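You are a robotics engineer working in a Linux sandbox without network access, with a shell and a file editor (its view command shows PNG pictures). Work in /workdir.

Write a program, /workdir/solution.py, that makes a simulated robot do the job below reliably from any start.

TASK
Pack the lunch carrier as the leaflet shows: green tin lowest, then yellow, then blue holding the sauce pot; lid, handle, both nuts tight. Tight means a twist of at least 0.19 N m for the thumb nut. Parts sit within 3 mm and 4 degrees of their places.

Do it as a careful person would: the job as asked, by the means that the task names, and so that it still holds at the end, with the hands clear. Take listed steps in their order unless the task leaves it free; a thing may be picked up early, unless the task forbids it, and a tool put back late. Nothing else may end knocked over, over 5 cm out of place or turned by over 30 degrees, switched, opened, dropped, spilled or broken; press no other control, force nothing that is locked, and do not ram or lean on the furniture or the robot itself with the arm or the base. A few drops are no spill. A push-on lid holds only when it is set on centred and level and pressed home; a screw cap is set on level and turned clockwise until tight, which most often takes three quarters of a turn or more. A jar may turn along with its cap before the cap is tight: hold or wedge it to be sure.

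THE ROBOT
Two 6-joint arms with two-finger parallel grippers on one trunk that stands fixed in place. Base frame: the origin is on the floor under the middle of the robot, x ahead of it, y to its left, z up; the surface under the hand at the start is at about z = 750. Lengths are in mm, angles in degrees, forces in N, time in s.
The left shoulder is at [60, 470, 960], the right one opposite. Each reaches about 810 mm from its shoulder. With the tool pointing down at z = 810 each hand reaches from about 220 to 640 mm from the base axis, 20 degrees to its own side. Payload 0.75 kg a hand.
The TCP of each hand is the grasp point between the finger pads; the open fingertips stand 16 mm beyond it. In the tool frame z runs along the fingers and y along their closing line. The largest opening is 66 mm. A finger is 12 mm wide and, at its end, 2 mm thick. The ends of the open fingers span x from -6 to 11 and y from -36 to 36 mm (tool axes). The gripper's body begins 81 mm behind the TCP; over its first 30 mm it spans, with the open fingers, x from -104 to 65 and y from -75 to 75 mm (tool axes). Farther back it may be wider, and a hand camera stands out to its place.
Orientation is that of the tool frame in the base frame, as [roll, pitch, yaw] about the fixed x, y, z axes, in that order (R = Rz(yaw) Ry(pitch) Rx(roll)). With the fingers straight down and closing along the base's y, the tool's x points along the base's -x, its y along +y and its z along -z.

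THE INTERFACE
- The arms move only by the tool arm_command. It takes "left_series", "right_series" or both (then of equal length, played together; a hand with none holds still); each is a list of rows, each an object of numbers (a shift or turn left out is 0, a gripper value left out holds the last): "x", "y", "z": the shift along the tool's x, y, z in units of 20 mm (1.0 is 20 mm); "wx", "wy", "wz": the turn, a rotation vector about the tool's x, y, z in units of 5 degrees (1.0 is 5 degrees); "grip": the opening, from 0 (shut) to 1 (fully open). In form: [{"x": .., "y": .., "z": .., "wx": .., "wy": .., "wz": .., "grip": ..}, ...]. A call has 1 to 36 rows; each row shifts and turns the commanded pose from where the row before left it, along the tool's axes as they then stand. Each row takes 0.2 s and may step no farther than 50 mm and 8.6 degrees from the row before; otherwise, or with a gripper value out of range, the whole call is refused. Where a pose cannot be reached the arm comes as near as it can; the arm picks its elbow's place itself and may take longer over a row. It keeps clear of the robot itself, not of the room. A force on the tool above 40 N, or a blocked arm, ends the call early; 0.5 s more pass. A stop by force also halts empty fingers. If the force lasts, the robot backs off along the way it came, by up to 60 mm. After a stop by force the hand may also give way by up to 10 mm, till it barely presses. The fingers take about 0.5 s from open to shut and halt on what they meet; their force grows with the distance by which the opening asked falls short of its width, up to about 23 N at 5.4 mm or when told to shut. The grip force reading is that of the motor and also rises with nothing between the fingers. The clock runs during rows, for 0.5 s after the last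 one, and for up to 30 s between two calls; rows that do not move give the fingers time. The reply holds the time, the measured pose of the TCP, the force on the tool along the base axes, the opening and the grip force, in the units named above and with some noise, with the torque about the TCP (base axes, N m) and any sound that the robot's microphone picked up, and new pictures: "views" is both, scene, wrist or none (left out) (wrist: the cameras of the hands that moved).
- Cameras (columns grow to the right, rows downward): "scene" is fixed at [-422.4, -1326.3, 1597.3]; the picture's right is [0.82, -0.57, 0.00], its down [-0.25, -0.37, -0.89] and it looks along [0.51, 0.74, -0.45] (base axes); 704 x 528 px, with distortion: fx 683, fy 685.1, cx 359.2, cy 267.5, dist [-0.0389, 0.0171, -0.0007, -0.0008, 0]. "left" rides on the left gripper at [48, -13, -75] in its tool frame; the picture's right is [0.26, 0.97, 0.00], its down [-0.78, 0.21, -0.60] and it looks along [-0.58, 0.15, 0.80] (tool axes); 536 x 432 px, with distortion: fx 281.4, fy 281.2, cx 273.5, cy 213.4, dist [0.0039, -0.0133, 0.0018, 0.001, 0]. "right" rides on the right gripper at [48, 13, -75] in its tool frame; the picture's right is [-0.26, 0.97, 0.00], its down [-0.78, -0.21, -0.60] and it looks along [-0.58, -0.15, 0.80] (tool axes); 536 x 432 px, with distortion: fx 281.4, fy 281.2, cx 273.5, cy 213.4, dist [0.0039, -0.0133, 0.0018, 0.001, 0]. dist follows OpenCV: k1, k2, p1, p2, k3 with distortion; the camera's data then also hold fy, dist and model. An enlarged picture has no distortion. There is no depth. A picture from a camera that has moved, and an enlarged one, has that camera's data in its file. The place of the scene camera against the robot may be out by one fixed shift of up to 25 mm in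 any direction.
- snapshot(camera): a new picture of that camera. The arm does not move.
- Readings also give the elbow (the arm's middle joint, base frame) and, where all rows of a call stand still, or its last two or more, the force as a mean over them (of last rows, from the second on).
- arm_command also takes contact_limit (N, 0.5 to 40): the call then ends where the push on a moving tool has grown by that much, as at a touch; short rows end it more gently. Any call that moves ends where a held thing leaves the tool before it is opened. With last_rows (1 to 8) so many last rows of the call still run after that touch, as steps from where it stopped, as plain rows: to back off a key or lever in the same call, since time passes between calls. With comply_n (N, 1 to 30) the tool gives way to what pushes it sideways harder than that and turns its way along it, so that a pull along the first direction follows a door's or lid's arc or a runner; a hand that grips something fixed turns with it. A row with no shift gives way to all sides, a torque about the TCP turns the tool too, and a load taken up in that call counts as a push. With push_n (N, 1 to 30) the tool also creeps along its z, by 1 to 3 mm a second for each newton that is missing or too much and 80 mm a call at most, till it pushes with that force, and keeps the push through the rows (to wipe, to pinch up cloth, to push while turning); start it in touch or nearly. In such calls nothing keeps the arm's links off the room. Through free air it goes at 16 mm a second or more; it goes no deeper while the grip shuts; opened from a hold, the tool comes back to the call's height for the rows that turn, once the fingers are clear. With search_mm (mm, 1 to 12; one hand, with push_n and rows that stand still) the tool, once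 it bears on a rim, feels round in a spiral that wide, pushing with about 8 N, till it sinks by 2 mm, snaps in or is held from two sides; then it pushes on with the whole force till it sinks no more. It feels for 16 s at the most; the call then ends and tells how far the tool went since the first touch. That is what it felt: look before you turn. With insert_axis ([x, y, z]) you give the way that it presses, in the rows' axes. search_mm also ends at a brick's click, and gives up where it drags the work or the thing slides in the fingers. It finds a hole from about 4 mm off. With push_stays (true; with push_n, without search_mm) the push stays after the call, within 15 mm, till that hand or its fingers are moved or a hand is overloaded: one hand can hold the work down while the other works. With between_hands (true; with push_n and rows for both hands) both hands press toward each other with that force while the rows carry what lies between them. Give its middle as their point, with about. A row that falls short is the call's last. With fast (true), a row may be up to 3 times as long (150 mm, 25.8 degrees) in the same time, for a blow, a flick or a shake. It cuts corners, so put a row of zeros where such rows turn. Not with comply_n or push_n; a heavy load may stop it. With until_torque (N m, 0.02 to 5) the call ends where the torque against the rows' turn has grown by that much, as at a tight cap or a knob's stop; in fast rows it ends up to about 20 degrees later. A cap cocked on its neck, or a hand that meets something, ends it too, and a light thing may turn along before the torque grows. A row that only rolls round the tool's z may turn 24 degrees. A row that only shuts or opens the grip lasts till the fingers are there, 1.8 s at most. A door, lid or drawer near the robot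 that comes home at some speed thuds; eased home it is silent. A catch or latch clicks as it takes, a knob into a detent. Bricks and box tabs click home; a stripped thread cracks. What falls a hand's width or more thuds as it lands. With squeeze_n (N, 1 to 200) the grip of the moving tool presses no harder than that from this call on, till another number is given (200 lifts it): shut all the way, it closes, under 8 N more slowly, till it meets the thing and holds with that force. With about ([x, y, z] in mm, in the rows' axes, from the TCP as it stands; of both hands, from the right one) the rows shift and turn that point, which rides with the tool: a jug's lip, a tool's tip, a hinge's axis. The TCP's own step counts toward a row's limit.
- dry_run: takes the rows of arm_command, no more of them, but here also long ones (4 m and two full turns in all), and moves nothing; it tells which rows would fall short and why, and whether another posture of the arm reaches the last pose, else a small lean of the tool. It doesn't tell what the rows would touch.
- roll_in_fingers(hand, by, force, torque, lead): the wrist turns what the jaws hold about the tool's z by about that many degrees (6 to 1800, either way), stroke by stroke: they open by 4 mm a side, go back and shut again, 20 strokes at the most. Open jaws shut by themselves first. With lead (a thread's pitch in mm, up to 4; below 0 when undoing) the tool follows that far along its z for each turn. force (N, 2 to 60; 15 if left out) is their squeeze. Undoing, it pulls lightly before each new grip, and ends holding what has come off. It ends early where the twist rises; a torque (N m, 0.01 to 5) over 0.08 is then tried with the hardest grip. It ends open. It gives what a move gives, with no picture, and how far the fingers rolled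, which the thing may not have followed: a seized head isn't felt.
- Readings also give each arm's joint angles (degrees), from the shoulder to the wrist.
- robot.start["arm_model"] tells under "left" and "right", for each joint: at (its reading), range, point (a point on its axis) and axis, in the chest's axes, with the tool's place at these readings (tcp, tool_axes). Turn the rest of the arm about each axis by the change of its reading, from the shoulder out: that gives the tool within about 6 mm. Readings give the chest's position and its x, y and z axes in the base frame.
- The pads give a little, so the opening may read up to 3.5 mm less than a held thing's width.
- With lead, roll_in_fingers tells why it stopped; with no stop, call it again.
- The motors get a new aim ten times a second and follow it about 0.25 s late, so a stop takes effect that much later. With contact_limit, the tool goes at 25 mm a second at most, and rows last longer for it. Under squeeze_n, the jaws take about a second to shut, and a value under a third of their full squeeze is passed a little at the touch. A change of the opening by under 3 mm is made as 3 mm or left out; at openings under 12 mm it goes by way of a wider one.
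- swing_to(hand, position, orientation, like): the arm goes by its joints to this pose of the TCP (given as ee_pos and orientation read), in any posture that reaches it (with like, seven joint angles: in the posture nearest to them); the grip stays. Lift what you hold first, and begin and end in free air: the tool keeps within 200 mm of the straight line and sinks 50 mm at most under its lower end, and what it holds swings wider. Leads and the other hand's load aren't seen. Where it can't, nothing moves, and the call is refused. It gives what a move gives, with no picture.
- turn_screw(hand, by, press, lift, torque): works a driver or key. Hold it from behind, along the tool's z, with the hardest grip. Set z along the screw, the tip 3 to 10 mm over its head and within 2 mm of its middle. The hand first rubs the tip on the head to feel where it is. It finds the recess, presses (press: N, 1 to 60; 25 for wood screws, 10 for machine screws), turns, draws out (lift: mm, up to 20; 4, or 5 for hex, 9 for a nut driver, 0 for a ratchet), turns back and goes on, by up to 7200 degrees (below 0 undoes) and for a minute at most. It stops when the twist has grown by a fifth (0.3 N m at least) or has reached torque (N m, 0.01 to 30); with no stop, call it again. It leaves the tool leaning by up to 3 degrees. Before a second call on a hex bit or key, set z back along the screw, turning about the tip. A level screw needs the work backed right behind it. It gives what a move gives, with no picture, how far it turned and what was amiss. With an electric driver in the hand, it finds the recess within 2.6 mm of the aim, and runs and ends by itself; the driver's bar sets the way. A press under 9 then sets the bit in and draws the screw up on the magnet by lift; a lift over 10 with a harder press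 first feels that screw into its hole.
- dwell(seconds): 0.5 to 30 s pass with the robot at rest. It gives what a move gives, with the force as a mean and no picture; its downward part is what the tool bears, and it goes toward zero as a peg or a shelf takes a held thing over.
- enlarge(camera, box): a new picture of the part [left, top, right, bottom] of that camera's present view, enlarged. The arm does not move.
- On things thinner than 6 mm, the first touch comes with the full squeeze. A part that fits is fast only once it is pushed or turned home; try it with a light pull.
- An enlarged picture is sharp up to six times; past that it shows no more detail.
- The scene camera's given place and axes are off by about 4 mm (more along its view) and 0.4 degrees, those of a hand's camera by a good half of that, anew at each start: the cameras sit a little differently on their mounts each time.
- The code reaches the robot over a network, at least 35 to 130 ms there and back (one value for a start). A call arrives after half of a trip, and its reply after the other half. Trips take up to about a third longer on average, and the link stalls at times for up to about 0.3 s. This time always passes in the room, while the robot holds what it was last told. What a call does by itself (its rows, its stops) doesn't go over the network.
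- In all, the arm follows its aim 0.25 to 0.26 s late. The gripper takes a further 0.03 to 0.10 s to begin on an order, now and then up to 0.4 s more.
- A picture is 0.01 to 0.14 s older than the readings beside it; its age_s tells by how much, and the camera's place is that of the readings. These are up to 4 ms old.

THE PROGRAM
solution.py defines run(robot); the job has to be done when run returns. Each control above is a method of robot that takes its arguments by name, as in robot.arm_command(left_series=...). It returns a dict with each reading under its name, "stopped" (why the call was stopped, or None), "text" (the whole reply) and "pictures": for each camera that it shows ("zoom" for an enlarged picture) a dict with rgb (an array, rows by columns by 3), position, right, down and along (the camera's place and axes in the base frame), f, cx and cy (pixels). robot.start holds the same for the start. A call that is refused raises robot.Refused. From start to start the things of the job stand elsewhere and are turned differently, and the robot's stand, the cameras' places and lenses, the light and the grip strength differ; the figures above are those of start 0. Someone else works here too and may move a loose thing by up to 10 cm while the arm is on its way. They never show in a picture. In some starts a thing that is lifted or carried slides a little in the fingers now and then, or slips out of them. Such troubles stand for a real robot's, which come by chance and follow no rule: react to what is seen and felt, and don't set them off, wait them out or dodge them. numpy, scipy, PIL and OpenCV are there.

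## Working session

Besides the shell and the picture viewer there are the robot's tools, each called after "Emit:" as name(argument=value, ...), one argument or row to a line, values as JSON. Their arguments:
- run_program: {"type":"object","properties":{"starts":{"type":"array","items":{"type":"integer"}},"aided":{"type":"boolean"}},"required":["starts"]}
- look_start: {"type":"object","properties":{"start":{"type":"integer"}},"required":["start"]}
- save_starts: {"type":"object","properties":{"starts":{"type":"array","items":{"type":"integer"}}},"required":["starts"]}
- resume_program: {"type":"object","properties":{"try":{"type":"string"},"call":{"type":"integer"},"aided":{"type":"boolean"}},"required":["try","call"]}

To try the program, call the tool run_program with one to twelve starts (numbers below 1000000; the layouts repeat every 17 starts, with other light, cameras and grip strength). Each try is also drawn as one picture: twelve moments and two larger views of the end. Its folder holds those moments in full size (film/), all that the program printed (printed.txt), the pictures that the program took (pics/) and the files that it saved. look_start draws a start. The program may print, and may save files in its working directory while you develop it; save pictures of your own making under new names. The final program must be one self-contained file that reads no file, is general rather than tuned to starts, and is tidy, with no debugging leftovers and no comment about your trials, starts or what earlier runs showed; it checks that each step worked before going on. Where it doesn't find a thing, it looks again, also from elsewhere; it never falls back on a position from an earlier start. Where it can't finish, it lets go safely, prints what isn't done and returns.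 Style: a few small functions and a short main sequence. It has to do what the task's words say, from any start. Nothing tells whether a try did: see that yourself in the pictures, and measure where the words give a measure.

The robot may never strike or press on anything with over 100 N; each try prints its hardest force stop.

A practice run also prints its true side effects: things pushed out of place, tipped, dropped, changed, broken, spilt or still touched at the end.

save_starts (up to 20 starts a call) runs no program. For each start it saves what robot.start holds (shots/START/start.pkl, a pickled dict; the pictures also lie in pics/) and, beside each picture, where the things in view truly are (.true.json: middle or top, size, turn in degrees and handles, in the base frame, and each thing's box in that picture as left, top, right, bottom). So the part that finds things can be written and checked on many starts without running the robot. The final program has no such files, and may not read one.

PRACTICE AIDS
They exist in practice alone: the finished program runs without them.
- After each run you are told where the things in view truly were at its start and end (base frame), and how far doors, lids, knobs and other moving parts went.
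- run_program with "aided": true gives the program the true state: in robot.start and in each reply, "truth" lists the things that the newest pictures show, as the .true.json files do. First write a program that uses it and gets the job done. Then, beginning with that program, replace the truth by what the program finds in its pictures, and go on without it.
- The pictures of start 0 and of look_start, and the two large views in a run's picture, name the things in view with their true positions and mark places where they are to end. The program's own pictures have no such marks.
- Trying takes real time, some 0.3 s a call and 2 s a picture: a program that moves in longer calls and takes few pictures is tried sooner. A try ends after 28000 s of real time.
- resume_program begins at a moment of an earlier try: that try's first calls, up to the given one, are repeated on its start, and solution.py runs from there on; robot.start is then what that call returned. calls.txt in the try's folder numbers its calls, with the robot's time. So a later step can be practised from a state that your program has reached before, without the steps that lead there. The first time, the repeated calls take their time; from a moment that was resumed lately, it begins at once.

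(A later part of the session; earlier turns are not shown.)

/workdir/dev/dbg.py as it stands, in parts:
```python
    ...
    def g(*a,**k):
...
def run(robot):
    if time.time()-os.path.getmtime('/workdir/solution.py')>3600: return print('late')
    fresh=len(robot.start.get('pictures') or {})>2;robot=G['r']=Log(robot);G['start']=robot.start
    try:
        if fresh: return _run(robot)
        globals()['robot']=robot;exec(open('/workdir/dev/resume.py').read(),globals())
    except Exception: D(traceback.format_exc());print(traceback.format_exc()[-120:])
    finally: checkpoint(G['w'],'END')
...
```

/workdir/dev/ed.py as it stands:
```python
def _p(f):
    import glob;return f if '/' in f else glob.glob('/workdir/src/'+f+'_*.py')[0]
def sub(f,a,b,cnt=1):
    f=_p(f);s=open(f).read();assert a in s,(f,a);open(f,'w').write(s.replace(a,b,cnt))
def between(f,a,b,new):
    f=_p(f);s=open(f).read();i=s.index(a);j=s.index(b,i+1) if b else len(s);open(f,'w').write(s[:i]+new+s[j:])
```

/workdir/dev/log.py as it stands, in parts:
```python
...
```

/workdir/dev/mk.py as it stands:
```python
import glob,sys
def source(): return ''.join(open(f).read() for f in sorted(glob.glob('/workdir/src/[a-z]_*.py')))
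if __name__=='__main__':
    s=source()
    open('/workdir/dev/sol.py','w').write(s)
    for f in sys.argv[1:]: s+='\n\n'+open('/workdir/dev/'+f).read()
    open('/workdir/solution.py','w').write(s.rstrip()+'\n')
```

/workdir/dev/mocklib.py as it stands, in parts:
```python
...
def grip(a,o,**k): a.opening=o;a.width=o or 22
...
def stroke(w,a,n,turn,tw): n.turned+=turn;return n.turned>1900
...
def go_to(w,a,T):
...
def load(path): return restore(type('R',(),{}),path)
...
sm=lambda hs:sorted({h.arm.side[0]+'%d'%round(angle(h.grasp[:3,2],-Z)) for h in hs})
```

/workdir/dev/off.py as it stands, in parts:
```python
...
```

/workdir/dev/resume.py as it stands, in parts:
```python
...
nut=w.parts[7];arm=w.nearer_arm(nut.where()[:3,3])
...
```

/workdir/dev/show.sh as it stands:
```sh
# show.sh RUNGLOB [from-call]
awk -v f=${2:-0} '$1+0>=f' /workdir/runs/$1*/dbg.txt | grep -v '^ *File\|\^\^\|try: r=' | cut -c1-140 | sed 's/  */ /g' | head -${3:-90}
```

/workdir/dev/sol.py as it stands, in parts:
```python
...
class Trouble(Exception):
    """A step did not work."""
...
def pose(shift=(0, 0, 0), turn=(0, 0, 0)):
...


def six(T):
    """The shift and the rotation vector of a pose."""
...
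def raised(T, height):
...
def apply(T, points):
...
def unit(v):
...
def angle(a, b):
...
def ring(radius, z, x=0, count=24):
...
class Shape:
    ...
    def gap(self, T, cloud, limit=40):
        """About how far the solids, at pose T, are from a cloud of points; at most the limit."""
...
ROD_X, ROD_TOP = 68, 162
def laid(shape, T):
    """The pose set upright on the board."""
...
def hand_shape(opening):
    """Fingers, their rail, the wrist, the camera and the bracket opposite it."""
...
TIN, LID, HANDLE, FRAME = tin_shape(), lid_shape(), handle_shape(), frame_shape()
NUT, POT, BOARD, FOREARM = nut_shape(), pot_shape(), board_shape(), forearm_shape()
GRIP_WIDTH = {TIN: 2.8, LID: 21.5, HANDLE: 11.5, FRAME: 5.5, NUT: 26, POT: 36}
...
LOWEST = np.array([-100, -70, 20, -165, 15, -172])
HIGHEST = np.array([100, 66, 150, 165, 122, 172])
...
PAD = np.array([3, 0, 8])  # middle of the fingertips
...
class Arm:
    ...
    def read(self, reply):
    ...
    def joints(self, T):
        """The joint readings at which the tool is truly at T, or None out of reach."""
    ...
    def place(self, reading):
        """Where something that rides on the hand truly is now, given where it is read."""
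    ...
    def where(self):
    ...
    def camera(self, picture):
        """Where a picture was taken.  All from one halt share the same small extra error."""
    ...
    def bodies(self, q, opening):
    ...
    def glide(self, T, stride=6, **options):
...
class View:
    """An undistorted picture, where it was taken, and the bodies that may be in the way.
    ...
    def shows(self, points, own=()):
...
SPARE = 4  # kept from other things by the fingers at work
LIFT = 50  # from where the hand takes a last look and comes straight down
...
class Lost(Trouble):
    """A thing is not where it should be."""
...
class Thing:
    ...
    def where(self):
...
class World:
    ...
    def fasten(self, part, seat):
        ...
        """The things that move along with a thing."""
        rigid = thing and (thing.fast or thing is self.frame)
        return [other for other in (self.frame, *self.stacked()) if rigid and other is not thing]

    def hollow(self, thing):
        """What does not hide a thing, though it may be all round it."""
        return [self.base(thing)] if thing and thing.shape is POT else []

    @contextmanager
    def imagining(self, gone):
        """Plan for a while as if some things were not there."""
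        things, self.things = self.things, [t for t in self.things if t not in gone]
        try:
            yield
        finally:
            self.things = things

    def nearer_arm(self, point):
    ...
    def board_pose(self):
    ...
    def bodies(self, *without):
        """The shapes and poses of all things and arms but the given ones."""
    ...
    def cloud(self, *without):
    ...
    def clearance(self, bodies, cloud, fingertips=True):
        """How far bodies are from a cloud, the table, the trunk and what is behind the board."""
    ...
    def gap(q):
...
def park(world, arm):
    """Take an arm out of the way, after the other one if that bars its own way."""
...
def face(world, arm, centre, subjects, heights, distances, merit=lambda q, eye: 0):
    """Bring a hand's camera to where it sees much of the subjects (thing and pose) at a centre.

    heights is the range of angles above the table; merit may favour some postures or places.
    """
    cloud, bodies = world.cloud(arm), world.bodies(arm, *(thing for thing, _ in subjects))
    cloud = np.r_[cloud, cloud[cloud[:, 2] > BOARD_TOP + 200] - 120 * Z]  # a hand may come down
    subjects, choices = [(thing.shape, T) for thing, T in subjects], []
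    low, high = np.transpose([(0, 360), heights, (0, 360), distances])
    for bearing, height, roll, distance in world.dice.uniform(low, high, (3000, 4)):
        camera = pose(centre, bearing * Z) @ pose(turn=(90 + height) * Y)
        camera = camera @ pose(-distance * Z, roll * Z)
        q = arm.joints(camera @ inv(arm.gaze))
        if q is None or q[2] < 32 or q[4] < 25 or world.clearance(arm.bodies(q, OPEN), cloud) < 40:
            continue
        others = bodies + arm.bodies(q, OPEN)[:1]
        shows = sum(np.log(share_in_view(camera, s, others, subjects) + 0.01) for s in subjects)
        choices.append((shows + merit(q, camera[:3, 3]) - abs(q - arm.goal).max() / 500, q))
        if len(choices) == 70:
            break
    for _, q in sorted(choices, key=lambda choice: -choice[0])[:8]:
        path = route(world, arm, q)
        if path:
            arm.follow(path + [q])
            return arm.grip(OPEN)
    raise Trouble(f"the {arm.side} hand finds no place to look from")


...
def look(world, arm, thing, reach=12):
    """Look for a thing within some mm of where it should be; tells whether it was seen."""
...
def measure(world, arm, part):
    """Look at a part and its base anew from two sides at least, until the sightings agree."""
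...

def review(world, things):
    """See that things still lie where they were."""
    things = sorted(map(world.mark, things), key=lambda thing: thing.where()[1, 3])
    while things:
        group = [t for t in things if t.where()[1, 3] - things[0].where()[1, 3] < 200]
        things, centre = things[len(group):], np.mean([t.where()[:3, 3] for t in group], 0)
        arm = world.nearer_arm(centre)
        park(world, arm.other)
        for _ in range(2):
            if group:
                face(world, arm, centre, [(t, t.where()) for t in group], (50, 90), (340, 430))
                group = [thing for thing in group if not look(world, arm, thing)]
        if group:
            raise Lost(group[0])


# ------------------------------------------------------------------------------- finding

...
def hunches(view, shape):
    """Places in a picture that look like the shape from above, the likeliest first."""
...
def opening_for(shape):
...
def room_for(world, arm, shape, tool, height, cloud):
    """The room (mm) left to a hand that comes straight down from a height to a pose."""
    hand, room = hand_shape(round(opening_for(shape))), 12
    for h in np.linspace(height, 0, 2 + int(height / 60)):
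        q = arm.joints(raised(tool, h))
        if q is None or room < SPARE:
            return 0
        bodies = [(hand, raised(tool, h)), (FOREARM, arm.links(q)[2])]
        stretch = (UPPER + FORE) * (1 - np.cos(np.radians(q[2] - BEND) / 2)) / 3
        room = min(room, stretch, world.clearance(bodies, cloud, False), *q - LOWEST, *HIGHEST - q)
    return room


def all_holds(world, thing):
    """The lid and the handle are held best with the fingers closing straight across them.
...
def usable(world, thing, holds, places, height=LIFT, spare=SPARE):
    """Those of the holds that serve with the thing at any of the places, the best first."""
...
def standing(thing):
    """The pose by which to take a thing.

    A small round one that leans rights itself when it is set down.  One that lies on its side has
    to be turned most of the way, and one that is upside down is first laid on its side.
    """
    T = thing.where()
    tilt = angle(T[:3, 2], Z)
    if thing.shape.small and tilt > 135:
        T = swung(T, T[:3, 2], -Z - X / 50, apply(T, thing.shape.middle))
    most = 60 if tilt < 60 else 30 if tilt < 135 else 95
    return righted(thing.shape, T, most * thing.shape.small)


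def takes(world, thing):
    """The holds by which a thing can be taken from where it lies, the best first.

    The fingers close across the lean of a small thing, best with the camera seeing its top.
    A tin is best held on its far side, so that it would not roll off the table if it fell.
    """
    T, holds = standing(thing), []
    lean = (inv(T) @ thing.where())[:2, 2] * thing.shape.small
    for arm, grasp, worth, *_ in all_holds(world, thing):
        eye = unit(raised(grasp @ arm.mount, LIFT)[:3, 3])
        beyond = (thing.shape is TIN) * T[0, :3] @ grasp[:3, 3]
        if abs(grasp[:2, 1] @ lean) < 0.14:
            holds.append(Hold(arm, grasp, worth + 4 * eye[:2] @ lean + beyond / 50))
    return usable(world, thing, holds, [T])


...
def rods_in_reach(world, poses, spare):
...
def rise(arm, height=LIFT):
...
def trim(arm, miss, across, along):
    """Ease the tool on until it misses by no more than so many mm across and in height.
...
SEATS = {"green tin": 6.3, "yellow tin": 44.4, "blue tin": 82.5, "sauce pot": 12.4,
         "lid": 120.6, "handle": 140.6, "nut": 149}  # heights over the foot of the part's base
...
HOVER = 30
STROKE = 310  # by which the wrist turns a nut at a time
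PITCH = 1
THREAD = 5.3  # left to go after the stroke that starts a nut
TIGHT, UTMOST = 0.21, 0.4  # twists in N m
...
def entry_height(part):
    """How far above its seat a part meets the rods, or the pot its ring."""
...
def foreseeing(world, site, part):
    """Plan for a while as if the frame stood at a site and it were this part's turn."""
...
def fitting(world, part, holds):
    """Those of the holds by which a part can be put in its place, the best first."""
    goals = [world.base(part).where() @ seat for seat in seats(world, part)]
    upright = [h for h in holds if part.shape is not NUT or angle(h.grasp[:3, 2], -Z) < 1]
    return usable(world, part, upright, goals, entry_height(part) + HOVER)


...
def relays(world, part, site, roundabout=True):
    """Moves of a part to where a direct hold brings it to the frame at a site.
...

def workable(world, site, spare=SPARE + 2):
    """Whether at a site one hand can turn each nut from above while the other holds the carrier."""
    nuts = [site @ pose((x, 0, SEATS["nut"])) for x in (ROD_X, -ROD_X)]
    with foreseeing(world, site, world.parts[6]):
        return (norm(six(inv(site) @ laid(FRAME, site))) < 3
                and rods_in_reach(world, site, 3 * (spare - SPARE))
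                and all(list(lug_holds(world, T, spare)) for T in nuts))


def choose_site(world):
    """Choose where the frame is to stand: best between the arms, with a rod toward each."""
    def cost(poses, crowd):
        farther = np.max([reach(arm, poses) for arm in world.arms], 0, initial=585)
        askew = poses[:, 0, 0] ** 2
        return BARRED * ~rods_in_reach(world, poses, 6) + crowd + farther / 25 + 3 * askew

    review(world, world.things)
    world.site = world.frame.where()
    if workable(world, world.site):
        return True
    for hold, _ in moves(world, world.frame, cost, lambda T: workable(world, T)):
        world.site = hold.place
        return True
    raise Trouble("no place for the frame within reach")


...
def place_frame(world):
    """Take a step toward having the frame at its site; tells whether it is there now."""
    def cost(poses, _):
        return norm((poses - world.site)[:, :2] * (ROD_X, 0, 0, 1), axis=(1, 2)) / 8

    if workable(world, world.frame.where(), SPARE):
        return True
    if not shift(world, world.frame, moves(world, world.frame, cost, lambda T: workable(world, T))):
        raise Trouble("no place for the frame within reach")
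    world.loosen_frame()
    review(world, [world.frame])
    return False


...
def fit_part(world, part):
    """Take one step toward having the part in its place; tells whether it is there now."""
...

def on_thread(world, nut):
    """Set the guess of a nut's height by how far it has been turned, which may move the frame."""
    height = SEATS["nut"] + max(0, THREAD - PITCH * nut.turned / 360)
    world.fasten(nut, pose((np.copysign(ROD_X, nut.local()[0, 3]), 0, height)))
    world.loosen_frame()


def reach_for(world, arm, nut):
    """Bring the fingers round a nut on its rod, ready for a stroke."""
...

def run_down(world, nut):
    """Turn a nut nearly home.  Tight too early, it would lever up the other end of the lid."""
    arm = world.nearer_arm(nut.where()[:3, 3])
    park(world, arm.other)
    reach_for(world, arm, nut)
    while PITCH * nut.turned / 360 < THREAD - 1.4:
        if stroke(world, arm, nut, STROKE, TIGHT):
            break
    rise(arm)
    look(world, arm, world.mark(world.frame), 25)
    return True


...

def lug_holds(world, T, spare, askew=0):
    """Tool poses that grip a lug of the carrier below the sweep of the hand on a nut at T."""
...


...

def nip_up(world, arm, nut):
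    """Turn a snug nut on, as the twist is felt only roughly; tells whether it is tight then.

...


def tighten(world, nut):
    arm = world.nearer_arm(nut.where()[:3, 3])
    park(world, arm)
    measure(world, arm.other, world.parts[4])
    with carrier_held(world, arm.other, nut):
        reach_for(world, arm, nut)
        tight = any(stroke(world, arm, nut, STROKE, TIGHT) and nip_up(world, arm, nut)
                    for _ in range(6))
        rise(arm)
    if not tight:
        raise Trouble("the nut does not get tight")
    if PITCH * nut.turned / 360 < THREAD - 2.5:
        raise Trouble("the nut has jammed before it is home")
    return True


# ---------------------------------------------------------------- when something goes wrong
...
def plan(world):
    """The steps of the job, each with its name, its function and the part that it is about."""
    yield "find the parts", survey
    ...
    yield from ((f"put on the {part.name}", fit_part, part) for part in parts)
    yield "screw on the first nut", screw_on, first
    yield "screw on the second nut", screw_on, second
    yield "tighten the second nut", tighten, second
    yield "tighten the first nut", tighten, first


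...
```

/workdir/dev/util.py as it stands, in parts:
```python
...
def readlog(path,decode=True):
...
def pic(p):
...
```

```bash
cd /workdir; rm -rf src_044; cp -r src src_044; cat > tmp/e1.py <<'E'
import sys; sys.path.insert(0,'/workdir/dev')
from ed import *
between('k','def workable(','def choose_site','''def workable(world, site, margin=2):
    """Whether at a site one hand can turn each nut from above while the other holds the carrier.

    After setbacks, a smaller margin has to do.
    """
    nuts = [site @ pose((x, 0, SEATS["nut"])) for x in (ROD_X, -ROD_X)]
    margin /= 1 + world.setbacks
    with foreseeing(world, site, world.parts[6]):
        return (norm(six(inv(site) @ laid(FRAME, site))) < 3
                and rods_in_reach(world, site, 3 * margin)
                and all(list(lug_holds(world, T, SPARE + margin)) for T in nuts))


''')
sub('k','rods_in_reach(world, poses, 6)','rods_in_reach(world, poses, 2)')
sub('k','workable(world, world.frame.where(), SPARE)','workable(world, world.frame.where(), 0)')
sub('i','if q is None or room < SPARE:','if q is None or room < 1:')
sub('k','''    upright = [h for h in holds if part.shape is not NUT or angle(h.grasp[:3, 2], -Z) < 1]
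    return usable(world, part, upright, goals, entry_height(part) + HOVER)
''','''    spare = SPARE
    if part.shape is NUT:  # the hand must stand upright, even if that takes the arm's full length
        holds, spare = [hold for hold in holds if angle(hold.grasp[:3, 2], -Z) < 1], SPARE / 3
    return usable(world, part, holds, goals, entry_height(part) + HOVER, spare)
''')
between('k','def run_down(','def lug_holds','')
between('k','@contextmanager\ndef carrier_held','def nip_up','''def hold_carrier(world, arm, nut):
    """Grip a lug of the carrier, clear of the hand on a nut; gives the pose to draw back to."""
    tool = next((tool for askew in (0, 7, -7, 14, -14)
                 for tool in lug_holds(world, nut.where(), SPARE, askew)), None)
    if tool is None:
        raise Trouble("no way to hold the carrier")
    arm.grip(opening_for(LID))
    go_to(world, arm, tool @ pose(-LIFT * Z))
    arm.glide(tool @ pose(-20 * Z))
    arm.glide(tool, 4, learn=0)
    trim(arm, lambda q: apply(arm.tool(q) - tool, PAD), 1.5, 3)
    arm.grip(0)
    return tool @ pose(-LIFT * Z)


@contextmanager
def hand_on(world, nut):
    """Have a hand round a nut for a while; the other one keeps the carrier from turning along."""
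    arm = world.nearer_arm(nut.where()[:3, 3])
    park(world, arm)
    measure(world, arm.other, world.parts[4])
    back = hold_carrier(world, arm.other, nut)
    try:
        if arm.other.width < GRIP_WIDTH[LID] / 2:
            raise Lost(world.frame)
        reach_for(world, arm, nut)
        yield arm
        rise(arm)
    finally:
        arm.other.grip(opening_for(LID))
        arm.other.glide(back)


def run_down(world, nut):
    """Turn a nut nearly home.  Tight too early, it would lever up the other end of the lid."""
    with hand_on(world, nut) as arm:
        while to_go(nut) > 1.4:
            if stroke(world, arm, nut, STROKE, TIGHT):
                break
    return True


''')
between('k','def tighten(',None,'''def tighten(world, nut):
    with hand_on(world, nut) as arm:
        tight = any(stroke(world, arm, nut, STROKE, TIGHT) and nip_up(world, arm, nut)
                    for _ in range(12))
    if not tight:
        raise Trouble("the nut does not get tight")
    if to_go(nut) > 2.5:
        raise Trouble("the nut has jammed before it is home")
    return True


def screw_on(world, nut, turn):
    return fit_part(world, nut) and turn(world, nut)


''')
sub('k','''def on_thread(world, nut):
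    """Set the guess of a nut's height by how far it has been turned, which may move the frame."""
    height = SEATS["nut"] + max(0, THREAD - PITCH * nut.turned / 360)
    world.fasten(nut, pose((np.copysign(ROD_X, nut.local()[0, 3]), 0, height)))
''','''def to_go(nut):
    return max(0, THREAD - PITCH * nut.turned / 360)


def on_thread(world, nut):
    """Set the guess of a nut's height by how far it has been turned, which may move the frame."""
    world.fasten(nut, pose((np.copysign(ROD_X, nut.local()[0, 3]), 0, SEATS["nut"] + to_go(nut))))
''')
between('l','    yield "screw on the first nut"','    yield "tighten the first','''    yield "screw on the first nut", screw_on, first, run_down
    yield "screw on and tighten the second nut", screw_on, second, tighten
''')
sub('l','each with its name, its function and the part that it is about.','each with its name, its function and that one\'s arguments.')
E
python tmp/e1.py; python dev/mk.py log.py dbg.py; cat > tmp/x122.py <<'E'
import sys; sys.path.insert(0,'/workdir/dev')
from mocklib import *
import inspect
w=load('runs/044_start122/cp_642.pkl');p=w.parts[7]
print(six(p.where()).round(),p.where()[:3,2].round(2),six(standing(p)).round(),p.flat,six(w.frame.where()).round(),six(w.board_pose()).round())
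src=inspect.getsource(sol.standing)
for most in (15,30,40,45,50,55,60):
    exec(src.replace('else 30 if','else %d if'%most),vars(sol))
    t=takes(w,p);print(most,sm(t),len(t),[(round(h.worth,1),(h.place@h.grasp)[:3,2].round(2).tolist()) for h in t[:3]])
    m=next(relays(w,p,w.frame.where()),None);print('   ',m and (sm([m[0]]),six(m[0].place).round()))
E
python tmp/x122.py; sh dev/show.sh 044_start122 590 70
```

```text
[284. -56. 765.  67.  62.  -4.] [ 0.65 -0.76 -0.01] [284. -57. 761.  45.  41.  -4.] False [376.  14. 758.   0.  -0.  92.] [346.  48. 758.   0.   0.   1.]
15 ['r44'] 1 [(np.float64(-6.9), [-0.09, 0.64, -0.76])]
    (['r44'], array([259., -65., 758.,   0.,   0., 121.]))
30 [] 0 []
    None
40 [] 0 []
    None
45 [] 0 []
    None
50 [] 0 []
    None
55 [] 0 []
    None
60 [] 0 []
    None
 591 1208 trimmed in 2 [-0. 0.7 1.6] w 34.5
 591 1208 stroke 1240 0.21
 594 1219 roll r q6 155 [378.1 -52.7 917.4] w 24.2 F [2.1, 3.2, 7.8] Mz 0.04
 597 1229 roll r q6 -155 [378.2 -52.2 917.2] w 35.2 F [-0.3, 0.3, -0.4] Mz 0.02
 598 1229 saw nut r 0.79/102 n 1 [377.7 -53.4 907.9] err [ 1.7 -1.4 -0.1] yaw 0.0 tilt 0.0/0 z [908.0, 922.0]
 599 1231 trimmed in 1 [-0.7 0.4 0.4] w 35.2
 599 1231 stroke 1550 0.21
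 601 1234 saw lid r 0.75/60 n 2 [376.4 14.8 878.4] err [ 1.4 -1.3 -0.6] yaw 0.1 tilt 0.1/0 z [879.0, 899.0]
 601 1234 == checkpoint fit_part nut cpu 137 unknowns 1002
 604 1240 saw nut r 0.86/102 n 5 flat [ 401.6 -100.5 758. ] err [ 1.6 -1.5 0. ] yaw 0.0 tilt 0.0/0 z [758.0, 772.0]
 605 1240 saw lid r 0.74/94 n 3 [376.2 14.2 878.4] err [ 1.2 -1.8 -0.6] yaw 0.4 tilt 0.2/0 z [879.0, 899.0]
 605 1240 PICK nut right lean 30 [ 2. -6. 16.] -> [275. -49. 758. 0. 0. 1.]
 607 1244 realign r 1 [ 0.3 0.1 -6.5] [-0. -0.4 1.9 0.1 -1.3 0.1]
 609 1251 saw nut r 0.84/67 n 6 flat [ 401.7 -100.4 758.1] err [ 1.7 -1.4 0.1] yaw 0.0 tilt 0.0/0 z [758.0, 772.0]
 612 1256 trimmed in 1 [0.3 0.5 0.6] w 35.0
 615 1261 held 24.8
 619 1270 let go 24.5
 622 1274 saw nut r 0.83/84 n 1 flat [275.9 -47.9 758. ] err [ 1.9 -1.9 0. ] yaw 0.0 tilt 0.0/0 z [758.0, 772.0]
 622 1274 == checkpoint fit_part nut cpu 141 unknowns 1038
 622 1274 PICK nut left lean 0 [ 1. 3. 19.] -> [374. 82. 907. 0. 0. 32.]
 628 1290 saw nut l 0.88/102 n 2 flat [275.6 -47.8 758. ] err [ 1.6 -1.8 0. ] yaw 0.0 tilt 0.0/0 z [758.0, 772.0]
 631 1295 trimmed in 1 [-0.4 1. -0.9] w 34.5
 634 1300 !! send the left arm stopped: stopped in row 6 (left hand): the held thing left the tool; the commanded pose is now the measured
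 634 1300 == checkpoint RECOVER the left arm stopped: stopped in row 6 (left hand): the held thing left the tool; the commanded pose is no
 638 1312 SCAN right [347. -46. 758.]
 642 1317 saw nut r 0.76/135 n 1 [283.6 -56. 764.6] err [ 0.1 -0.3 -6.5] yaw 0.0 tilt 90.6/90 z [754.0, 789.0]
 642 1317 == checkpoint fit_part nut cpu 143 unknowns 1062
 642 1317 !! fit_part no way to bring the nut to the frame
 642 1317 == checkpoint RECOVER no way to bring the nut to the frame cpu 144 unknowns 1062
 644 1323 saw nut r 0.55/191 n 2 [284.9 -57.4 768.8] err [ 1.4 -1.7 -2.3] yaw 0.0 tilt 90.6/90 z [754.0, 789.0]
 645 1323 saw lid r 0.92/79 n 4 [376. 14.5 878.3] err [ 1. -1.6 -0.7] yaw 0.3 tilt 0.2/0 z [879.0, 899.0]
 645 1323 == checkpoint fit_part nut cpu 145 unknowns 1068
 645 1323 !! fit_part no way to bring the nut to the frame
 645 1323 == checkpoint RECOVER no way to bring the nut to the frame cpu 146 unknowns 1068
 647 1328 saw nut r 0.57/191 n 3 [285.3 -57.7 769.4] err [ 1.8 -2.1 -1.7] yaw 0.0 tilt 90.3/90 z [754.0, 789.0]
 648 1328 saw lid r 0.85/77 n 5 [376. 14.7 878.3] err [ 1. -1.4 -0.7] yaw 0.3 tilt 0.2/0 z [879.0, 899.0]
 648 1328 == checkpoint fit_part nut cpu 147 unknowns 1074
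 648 1328 !! fit_part no way to bring the nut to the frame
 648 1328 == checkpoint RECOVER no way to bring the nut to the frame cpu 148 unknowns 1074
 650 1332 no fit NUT [285. -58. 770.] 0.44/189
 651 1332 saw lid r 0.91/90 n 6 [376. 14.7 878.3] err [ 1. -1.3 -0.7] yaw 0.4 tilt 0.1/0 z [879.0, 899.0]
 653 1335 saw nut r 0.55/186 n 4 [285.2 -57.8 769.4] err [ 1.8 -2.1 -1.7] yaw 0.0 tilt 90.1/90 z [754.0, 789.0]
 653 1335 == checkpoint fit_part nut cpu 149 unknowns 1086
 653 1335 !! fit_part no way to bring the nut to the frame
 653 1335 == checkpoint RECOVER no way to bring the nut to the frame cpu 150 unknowns 1086
 655 1339 saw nut r 0.56/190 n 5 [285.2 -57.8 769.3] err [ 1.8 -2.1 -1.7] yaw 0.0 tilt 90.0/90 z [754.0, 789.0]
 656 1339 saw lid r 0.94/86 n 7 [375.9 14.7 878.3] err [ 0.9 -1.3 -0.7] yaw 0.3 tilt 0.2/0 z [879.0, 899.0]
 656 1339 == checkpoint fit_part nut cpu 151 unknowns 1092
 656 1339 !! fit_part no way to bring the nut to the frame
 656 1339 == checkpoint RECOVER no way to bring the nut to the frame cpu 152 unknowns 1092
 658 1343 no fit NUT [285. -58. 769.] 0.43/186
 659 1343 saw lid r 0.95/85 n 8 [375.9 14.8 878.4] err [ 0.9 -1.3 -0.6] yaw 0.3 tilt 0.1/0 z [879.0, 899.0]
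 661 1346 saw nut r 0.55/196 n 6 [285.3 -57.8 769.4] err [ 1.8 -2.1 -1.6] yaw 0.0 tilt 89.8/90 z [754.0, 789.0]
 661 1346 == checkpoint fit_part nut cpu 153 unknowns 1104
 661 1346 !! fit_part no way to bring the nut to the frame
 661 1346 == checkpoint RECOVER None cpu 154 unknowns 1104
 663 1350 saw nut r 0.54/188 n 7 [285.2 -57.7 769.4] err [ 1.8 -2.1 -1.6] yaw 0.0 tilt 89.7/90 z [754.0, 789.0]
 664 1350 saw lid r 0.85/85 n 9 [375.9 14.8 878.4] err [ 0.9 -1.3 -0.6] yaw 0.3 tilt 0.2/0 z [879.0, 899.0]
 666 1358 == checkpoint END cpu 155 unknowns 1110
```

```bash
cd /workdir; cat > tmp/x122.py <<'E'
import sys; sys.path.insert(0,'/workdir/dev')
from mocklib import *
for cp in (642,648):
  w=load('runs/044_start122/cp_%d.pkl'%cp);p=w.parts[7]
  T=standing(p);lean=(inv(T)@p.where())[:2,2];cloud=w.cloud(p,*w.arms);hand=hand_shape(35)
  for arm,g,*_ in all_holds(w,p):
    if abs(g[:2,1]@lean)<.3:
        tool=T@g;r=[]
        for h in (50,0):
            q=arm.joints(raised(tool,h))
            r.append(None if q is None else (round(hand.gap(raised(tool,h),cloud),1),round(w.clearance([(hand,raised(tool,h))],cloud[:0],False),1),round(min(*q-LOWEST,*HIGHEST-q))))
        if all(r) and np.min(r)>-12: print(cp,arm.side,round(g[:2,1]@lean,2),tool[:3,2].round(2),tool[:3,0].round(1),np.array(r).tolist())
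E
python tmp/x122.py
```

```text
642 right -0.25 [-0.57  0.66 -0.49] [-0.1 -0.6 -0.8] [[1.2, 39.9, 24.0], [-5.4, -10.1, 17.0]]
642 right -0.13 [-0.57  0.66 -0.49] [ 0.1 -0.5 -0.8] [[8.5, 40.0, 25.0], [8.3, -9.8, 17.0]]
642 right -0.0 [-0.57  0.66 -0.49] [ 0.3 -0.4 -0.9] [[3.5, 40.0, 25.0], [2.2, -5.7, 17.0]]
642 right 0.13 [-0.57  0.66 -0.49] [ 0.5 -0.2 -0.8] [[-0.1, 40.0, 17.0], [2.3, -9.8, 12.0]]
642 right -0.13 [-0.52  0.5  -0.69] [ 0.3 -0.7 -0.7] [[-2.7, 40.0, 28.0], [-4.3, 14.7, 22.0]]
642 right -0.0 [-0.46  0.54 -0.7 ] [ 0.5 -0.5 -0.7] [[-6.8, 40.0, 30.0], [-3.5, 19.4, 24.0]]
642 right 0.13 [-0.42  0.59 -0.69] [ 0.6 -0.4 -0.7] [[-4.9, 40.0, 26.0], [0.4, 14.7, 19.0]]
642 right 0.25 [-0.57  0.47 -0.67] [-0.   0.8  0.6] [[-1.2, 40.0, 26.0], [4.1, 0.8, 19.0]]
642 right 0.13 [-0.52  0.5  -0.69] [-0.3  0.7  0.7] [[-4.7, 40.0, 28.0], [-5.9, -1.1, 21.0]]
642 right 0.0 [-0.46  0.54 -0.7 ] [-0.5  0.5  0.7] [[-8.7, 40.0, 30.0], [-3.5, 1.9, 23.0]]
642 right -0.13 [-0.42  0.59 -0.69] [-0.6  0.4  0.7] [[-4.9, 40.0, 31.0], [0.4, -1.1, 24.0]]
642 right -0.25 [-0.38  0.64 -0.67] [-0.8  0.2  0.6] [[1.6, 40.0, 32.0], [5.8, 0.8, 25.0]]
642 right 0.13 [-0.24  0.48 -0.85] [ 0.7 -0.5 -0.5] [[-4.9, 40.0, 29.0], [0.4, 37.5, 25.0]]
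642 right 0.25 [-0.16  0.57 -0.8 ] [ 0.9 -0.3 -0.4] [[4.2, 40.0, 17.0], [8.9, 28.3, 6.0]]
642 right -0.13 [-0.24  0.48 -0.85] [-0.7  0.5  0.5] [[-4.9, 40.0, 30.0], [0.4, 37.3, 25.0]]
642 right -0.25 [-0.16  0.57 -0.8 ] [-0.9  0.3  0.4] [[5.0, 39.3, 22.0], [8.9, 28.3, 19.0]]
642 right 0.13 [-0.06  0.34 -0.94] [ 0.8 -0.6 -0.3] [[1.0, 40.0, 23.0], [2.4, 22.6, 17.0]]
642 right 0.25 [ 0.05  0.48 -0.88] [ 0.9 -0.5 -0.2] [[14.1, 31.9, 8.0], [15.9, 20.4, 2.0]]
642 right 0.0 [-0.19  0.22 -0.96] [-0.6  0.7  0.3] [[-11.8, 40.0, 35.0], [-10.4, 28.1, 29.0]]
642 right -0.13 [-0.06  0.34 -0.94] [-0.8  0.6  0.3] [[2.0, 40.0, 23.0], [3.9, 21.1, 17.0]]
642 right -0.25 [ 0.05  0.48 -0.88] [-0.9  0.5  0.2] [[15.2, 32.3, 8.0], [17.3, 17.7, 3.0]]
648 right -0.25 [-0.57  0.66 -0.5 ] [-0.1 -0.7 -0.8] [[4.7, 40.0, 25.0], [-6.0, -4.3, 18.0]]
648 right -0.13 [-0.57  0.66 -0.5 ] [ 0.1 -0.5 -0.8] [[9.8, 40.0, 25.0], [7.6, -4.0, 18.0]]
648 right -0.0 [-0.57  0.66 -0.5 ] [ 0.3 -0.4 -0.9] [[4.4, 40.0, 25.0], [4.9, 0.1, 18.0]]
648 right 0.13 [-0.57  0.66 -0.5 ] [ 0.5 -0.2 -0.8] [[2.1, 40.0, 18.0], [4.9, -4.0, 13.0]]
648 right -0.13 [-0.52  0.5  -0.7 ] [ 0.3 -0.7 -0.7] [[-3.1, 40.0, 29.0], [-3.1, 20.4, 22.0]]
648 right -0.0 [-0.46  0.54 -0.7 ] [ 0.5 -0.5 -0.7] [[-5.5, 40.0, 31.0], [-1.5, 25.2, 24.0]]
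648 right 0.13 [-0.41  0.59 -0.7 ] [ 0.6 -0.4 -0.7] [[-2.3, 40.0, 27.0], [-0.6, 20.5, 20.0]]
648 right 0.25 [-0.38  0.64 -0.67] [ 0.8 -0.2 -0.6] [[2.8, 40.0, 8.0], [6.9, 18.3, 0.0]]
648 right 0.25 [-0.57  0.47 -0.67] [-0.   0.8  0.6] [[-1.4, 40.0, 26.0], [0.4, 6.9, 20.0]]
648 right 0.13 [-0.52  0.5  -0.7 ] [-0.3  0.7  0.7] [[-3.5, 40.0, 29.0], [-4.1, 4.9, 22.0]]
648 right 0.0 [-0.46  0.54 -0.7 ] [-0.5  0.5  0.7] [[-5.6, 40.0, 31.0], [-3.5, 7.9, 24.0]]
648 right -0.13 [-0.41  0.59 -0.7 ] [-0.6  0.4  0.7] [[-2.3, 40.0, 32.0], [-0.6, 4.9, 25.0]]
648 right -0.25 [-0.38  0.64 -0.67] [-0.8  0.2  0.6] [[2.8, 40.0, 33.0], [6.9, 6.8, 26.0]]
648 right 0.13 [-0.24  0.47 -0.85] [ 0.7 -0.5 -0.5] [[-2.1, 40.0, 30.0], [-0.6, 40.0, 25.0]]
648 right 0.25 [-0.16  0.57 -0.81] [ 0.9 -0.3 -0.4] [[4.9, 40.0, 19.0], [6.9, 34.0, 7.0]]
648 right -0.13 [-0.24  0.47 -0.85] [-0.7  0.5  0.5] [[-2.1, 40.0, 30.0], [-0.6, 39.9, 25.0]]
648 right -0.25 [-0.16  0.57 -0.81] [-0.9  0.3  0.4] [[5.3, 40.0, 23.0], [6.9, 34.0, 19.0]]
648 right 0.13 [-0.05  0.34 -0.94] [ 0.8 -0.6 -0.3] [[0.7, 40.0, 24.0], [1.5, 24.3, 17.0]]
648 right 0.25 [ 0.05  0.47 -0.88] [ 0.9 -0.5 -0.2] [[12.5, 37.4, 9.0], [15.5, 22.1, 3.0]]
648 right -0.13 [-0.05  0.34 -0.94] [-0.8  0.6  0.3] [[1.5, 40.0, 24.0], [2.8, 22.7, 17.0]]
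648 right -0.25 [ 0.05  0.47 -0.88] [-0.9  0.5  0.2] [[13.8, 37.8, 9.0], [16.0, 19.3, 3.0]]
```

```bash
cd /workdir; cat > tmp/e2.py <<'E'
import sys; sys.path.insert(0,'/workdir/dev')
from ed import *
sub('i','if abs(grasp[:2, 1] @ lean) < 0.14:','if abs(grasp[:2, 1] @ lean) < (0.14 if world.setbacks < 2 else 0.27):')
sub('g','key=lambda choice: -choice[0])[:8]:','key=lambda choice: -choice[0])[:24]:')
between('g','def review(','        if group:\n            raise Lost','''def review(world, things):
    """See that things still lie where they were."""
    def over_tops(_, eye):
        return 3 * sum(unit(eye - centre)[:2] @ thing.where()[:2, 2] for thing in group)

    things = sorted(map(world.mark, things), key=lambda thing: thing.where()[1, 3])
    while things:
        group = [t for t in things if t.where()[1, 3] - things[0].where()[1, 3] < 200]
        things, centre = things[len(group):], np.mean([t.where()[:3, 3] for t in group], 0)
        arm = world.nearer_arm(centre)
        park(world, arm.other)
        for _ in range(2):
            if group:
                subjects = [(thing, thing.where()) for thing in group]
                face(world, arm, centre, subjects, (50, 90), (340, 430), over_tops)
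                group = [thing for thing in group if not look(world, arm, thing)]
''')
E
python tmp/e2.py; python dev/mk.py log.py dbg.py; sh dev/show.sh 044_start115 170 48; cat dev/off.py; ls runs/044_start115/cp_* | head -20 | xargs -n1 basename | tr '\n' ' '
```

```text
 172 363 trimmed in 3 [ 0.2 -0.3 -1.4] w 26.0
 175 368 held 5.6
 179 376 let go 5.7
 182 380 saw frame r 0.56/268 n 1 flat [372.3 -21.5 758. ] err [2.3 0.5 0. ] yaw -0.2 tilt 0.0/0 z [758.0, 920.0]
 185 384 saw frame r 0.73/342 n 1 flat [372.1 -21.5 758. ] err [ 2.1 0.5 -0. ] yaw 0.0 tilt 0.0/0 z [758.0, 920.0]
 185 384 == checkpoint fit_part green tin cpu 80 unknowns 342
 185 384 PICK green tin left lean 0 [16. 48. 43.] -> [372. -22. 764. -0. -0. 98.]
 191 397 no fit TIN [436. 136. 758.] 0.20/64
 191 397 !! pick lost the green tin
 191 397 == checkpoint RECOVER lost the green tin cpu 80 unknowns 348
 192 400 SCAN left [396. 136. 758.]
 196 407 saw frame l 0.78/333 n 2 flat [371.9 -21.6 758. ] err [ 1.9 0.4 -0. ] yaw -0.1 tilt 0.0/0 z [758.0, 920.0]
 198 407 no fit TIN [370. 4. 758.] 0.28/192
 198 407 SCAN left [396. 70. 758.]
 201 412 saw handle l 0.90/204 n 3 flat [325.7 110.9 758. ] err [ 0.7 -0.1 -0.3] yaw -0.2 tilt 0.0/0 z [758.0, 804.0]
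 203 412 no fit TIN [370. 2. 758.] 0.27/280
 203 412 SCAN left [396. 280. 758.]
 206 418 saw blue tin l 0.87/279 n 6 flat [401.3 323.1 758. ] err [0.3 1.1 0.3] yaw 0.3 tilt 0.0/0 z [758.0, 801.0]
 208 418 no fit TIN [372. 26. 758.] 0.35/248
 210 428 SCAN right [ 396. -170. 758.]
 213 432 saw yellow tin r 0.85/234 n 7 flat [ 352.6 -235.2 758. ] err [ 2.6 -0.2 0.3] yaw 0.2 tilt 0.0/0 z [758.0, 801.0]
 214 432 no fit TIN [372. -46. 758.] 0.29/288
 214 432 SCAN right [ 396. -380. 758.]
 217 438 saw lid r 0.81/221 n 6 flat [ 465.2 -429.2 758. ] err [ 3.2 -0.2 -0. ] yaw -0.0 tilt 0.0/0 z [758.0, 778.0]
 219 442 SCAN left [396. 136. 758.]
 222 447 saw frame l 0.77/337 n 3 flat [371.8 -21.6 758. ] err [ 1.8 0.4 -0. ] yaw -0.1 tilt 0.0/0 z [758.0, 920.0]
 224 447 no fit TIN [372. 8. 758.] 0.32/220
 224 447 SCAN left [396. 70. 758.]
 227 453 saw handle l 0.79/200 n 4 flat [325.7 111. 758. ] err [ 0.7 0. -0.3] yaw -0.2 tilt 0.0/0 z [758.0, 804.0]
 229 453 no fit TIN [368. -6. 758.] 0.27/245
 229 453 SCAN left [396. 280. 758.]
 232 459 saw blue tin l 0.82/233 n 7 flat [401.2 323.2 758. ] err [0.3 1.2 0.3] yaw 0.3 tilt 0.0/0 z [758.0, 801.0]
 234 459 no fit TIN [374. 14. 758.] 0.28/286
 236 466 SCAN right [ 396. -170. 758.]
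 239 471 saw yellow tin r 0.75/230 n 8 flat [ 352.5 -235.1 758. ] err [ 2.5 -0.1 0.3] yaw 0.2 tilt 0.0/0 z [758.0, 801.0]
 239 471 SCAN right [ 396. -380. 758.]
 242 476 saw yellow tin r 0.86/288 n 9 flat [ 352.5 -235.1 758. ] err [ 2.5 -0.1 0.3] yaw 0.2 tilt 0.0/0 z [758.0, 801.0]
 243 476 no fit TIN [378. -80. 758.] 0.32/266
 245 482 SCAN left [396. 136. 758.]
 248 488 saw handle l 0.93/204 n 5 flat [325.7 111.1 758. ] err [ 0.7 0.1 -0.3] yaw -0.2 tilt 0.1/0 z [758.0, 804.0]
 250 488 no fit TIN [370. 8. 758.] 0.33/280
 250 488 SCAN left [396. 70. 758.]
 253 494 saw handle l 0.75/191 n 6 flat [325.7 111.1 758. ] err [ 0.7 0.1 -0.3] yaw -0.2 tilt 0.1/0 z [758.0, 804.0]
 255 494 no fit TIN [364. -10. 758.] 0.30/246
 255 494 SCAN left [396. 280. 758.]
 258 501 saw blue tin l 0.94/232 n 8 flat [401.4 323.2 758. ] err [0.4 1.2 0.3] yaw 0.3 tilt 0.0/0 z [758.0, 801.0]
 260 501 no fit TIN [372. 14. 758.] 0.30/273
 262 510 SCAN right [ 396. -170. 758.]
import os; os.environ['OMP_NUM_THREADS']='1'
import sys,pickle,time,glob; sys.path.insert(0,'/workdir/dev')
from sol import *
import sol
from util import readlog,pic,sheet,scatter,lines
np.set_printoptions(precision=2,suppress=True,linewidth=200)
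SH={'tin':TIN,'lid':LID,'handle':HANDLE,'frame':FRAME,'nut':NUT,'pot':POT};NM={v:k for k,v in SH.items()}
def draw(v,sh,T,k=2,im=None):
    im=cv2.resize(v.rgb,None,fx=k,fy=k,interpolation=cv2.INTER_CUBIC) if im is None else im
    try: _,P,U,N=v.outline(sh,T)
    except Trouble: return im
    d,w=v.match(U,N,2)
    for u,n,dd,ww in zip(U,N,d,w):
        t=np.array([n[1],-n[0]])*1.5;f=lambda p:tuple(int(x) for x in ((p+.5)*k-.5)*16)
        cv2.line(im,f(u-t),f(u+t),(0,255,255) if ww>0 and abs(dd)<1 else (255,0,255),1,cv2.LINE_AA,4)
    return im
def truths(L):
    out={}
    for n,name,kw,r in L:
        for t in r.get('truth') or []:
            if any(t['name'].endswith(k) for k in ('food tin','carrier lid','handle','frame','nut','sauce pot','board')): out[(t['name'],round(t['centre'][1]/25) if 'nut' in t['name'] else 0)]=t
    return list(out.values())
cp_119.pkl cp_156.pkl cp_185.pkl cp_191.pkl cp_270.pkl cp_314.pkl cp_325.pkl cp_355.pkl cp_369.pkl cp_410.pkl cp_423.pkl cp_457.pkl cp_481.pkl cp_492.pkl cp_519.pkl cp_535.pkl cp_571.pkl cp_585.pkl cp_620.pkl cp_636.pkl 
```

```bash
cd /workdir; cat dev/util.py | head -40; cat > tmp/x115.py <<'E'
import sys; sys.path.insert(0,'/workdir/dev')
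from mocklib import *
w=load('runs/044_start115/cp_191.pkl');w.parts[0].local=None
L=readlog('runs/044_start115');ims=[]
for n,name,kw,r in L:
    if 'left_ee_pos' in r and 191<=n<=260:
        for a in w.arms: a.read(r)
    if n in (195,200,205,221,226):
        p=pic(r['pictures']['zoom']);a=w.arms[0];a.wobble=None
        v=View(p,a.camera(p),w.bodies())
        print(n,[(round(float(s),2),pl[:2].tolist(),round(v.shows(pl+ring(TIN.size/2,8)).mean(),2)) for s,pl in hunches(v,TIN)[:7]])
        ims.append(v.rgb)
cv2.imwrite('tmp/s.png',np.hstack(ims[:3])[...,::-1])
print([(t.name,six(t.where()).round().tolist()) for t in w.things if t.local])
E
python tmp/x115.py
```

```text
import pickle, cv2, numpy as np
def readlog(path,decode=True):
    out=[]
    with open(path,'rb') as f:
        while True:
            try: out.append(pickle.load(f))
            except (EOFError,pickle.UnpicklingError): break
    return out
def pic(p):
    p=dict(p)
    if p['rgb'].ndim!=3: p['rgb']=cv2.imdecode(p['rgb'],1)
    return p
def sheet(ims,out,cols=4,w=400,labels=None):
    ims=[cv2.resize(i,(w,int(i.shape[0]*w/i.shape[1])),interpolation=cv2.INTER_AREA) for i in ims]
    H=max(i.shape[0] for i in ims);M=np.zeros((H*((len(ims)+cols-1)//cols),w*cols,3),np.uint8)
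    for k,i in enumerate(ims):
        i=i.copy()
        if labels:
            cv2.putText(i,str(labels[k]),(3,14),0,.45,(0,0,0),3);cv2.putText(i,str(labels[k]),(3,14),0,.45,(0,255,255),1)
        M[(k//cols)*H:(k//cols)*H+i.shape[0],(k%cols)*w:(k%cols+1)*w]=i
    cv2.imwrite(out,M[...,::-1])
def scatter(x,y,lim=None,size=330,line=False):
    x=np.asarray(x);y=np.asarray(y)
    lim=lim or (x.min(),x.max(),y.min(),y.max());im=np.full((size,size,3),255,np.uint8)
    f=lambda a,b:(int(10+(a-lim[0])/(lim[1]-lim[0]+1e-9)*(size-20)),int(size-10-(b-lim[2])/(lim[3]-lim[2]+1e-9)*(size-20)))
    cv2.line(im,f(lim[0],0),f(lim[1],0),(200,200,200));cv2.line(im,f(0,lim[2]),f(0,lim[3]),(200,200,200))
    for a,b in zip(x,y): cv2.circle(im,f(a,b),2,(200,0,0),-1)
    cv2.putText(im,'x %.2f..%.2f y %.2f..%.2f'%tuple(lim),(3,size-2),0,.4,(0,0,0))
    return im
def lines(ys,size=(300,660),lim=None,title=''):
    cols=[(0,0,0),(220,0,0),(0,0,220),(0,160,0),(200,0,200),(0,170,170),(200,140,0)]
    ys=[np.asarray(y,float) for y in ys];lo,hi=lim or (min(np.nanmin(y) for y in ys),max(np.nanmax(y) for y in ys));im=np.full(size+(3,),255,np.uint8)
    f=lambda i,b,n:(int(10+i/max(n-1,1)*(size[1]-20)),int(np.clip(size[0]-10-(b-lo)/(hi-lo+1e-9)*(size[0]-20),-1e4,1e4)))
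    cv2.line(im,f(0,0,2),f(1,0,2),(200,200,200))
    for y,c in zip(ys,cols):
        P=np.array([f(i,b,len(y)) for i,b in enumerate(y)]);cv2.polylines(im,[P],False,c)
        for p in P: cv2.circle(im,tuple(int(v) for v in p),2,c,-1)
    cv2.putText(im,'%s %.2f..%.2f'%(title,lo,hi),(3,12),0,.4,(0,0,0));return imTraceback (most recent call last):
  File "/workdir/tmp/x115.py", line 4, in <module>
    L=readlog('runs/044_start115');ims=[]
  File "/workdir/dev/util.py", line 4, in readlog
    with open(path,'rb') as f:
         ~~~~^^^^^^^^^^^
IsADirectoryError: [Errno 21] Is a directory: 'runs/044_start115'
```

```bash
cd /workdir; sed -i "s#readlog('runs/044_start115')#readlog('runs/044_start115/log.pkl')#" tmp/x115.py; python tmp/x115.py
```

```text
195 [(0.86, [436, 180], np.float64(1.0)), (0.78, [398, 322], np.float64(0.0)), (0.76, [352, -234], np.float64(0.0)), (0.56, [368, 6], np.float64(0.83)), (0.52, [346, -200], np.float64(0.5)), (0.43, [458, -368], np.float64(0.67)), (0.43, [230, 150], np.float64(0.67))]
200 [(0.85, [438, 180], np.float64(1.0)), (0.73, [402, 322], np.float64(0.0)), (0.72, [352, -234], np.float64(0.0)), (0.6, [370, 2], np.float64(0.92)), (0.44, [352, -202], np.float64(0.33)), (0.42, [246, 178], np.float64(0.5)), (0.42, [436, 320], np.float64(0.17))]
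205 [(0.8, [438, 178], np.float64(1.0)), (0.78, [402, 324], np.float64(0.0)), (0.71, [460, -346], np.float64(0.83)), (0.65, [372, 26], np.float64(0.96)), (0.6, [352, -240], np.float64(0.0)), (0.45, [440, 208], np.float64(1.0)), (0.38, [616, 356], np.float64(1.0))]
221 [(0.87, [400, 322], np.float64(0.0)), (0.85, [438, 178], np.float64(1.0)), (0.68, [354, -236], np.float64(0.0)), (0.61, [370, 8], np.float64(0.92)), (0.46, [348, -200], np.float64(0.42)), (0.39, [636, 32], np.float64(1.0)), (0.36, [244, 218], np.float64(0.83))]
226 [(0.88, [400, 322], np.float64(0.0)), (0.86, [436, 178], np.float64(1.0)), (0.83, [352, -234], np.float64(0.0)), (0.7, [368, -6], np.float64(0.96)), (0.39, [636, 60], np.float64(1.0)), (0.36, [224, 122], np.float64(0.67)), (0.34, [540, 64], np.float64(0.71))]
[('frame', [372.0, -22.0, 758.0, -0.0, -0.0, 98.0]), ('yellow tin', [353.0, -235.0, 758.0, 0.0, 0.0, 90.0]), ('blue tin', [401.0, 323.0, 758.0, 0.0, -0.0, 148.0]), ('sauce pot', [280.0, 196.0, 755.0, -0.0, -20.0, 1.0]), ('lid', [465.0, -429.0, 758.0, -0.0, 0.0, 9.0]), ('handle', [326.0, 111.0, 758.0, -0.0, -0.0, 75.0]), ('nut', [352.0, -341.0, 758.0, -0.0, 0.0, 0.0]), ('nut', [450.0, -276.0, 758.0, -0.0, 0.0, -0.0])]
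```

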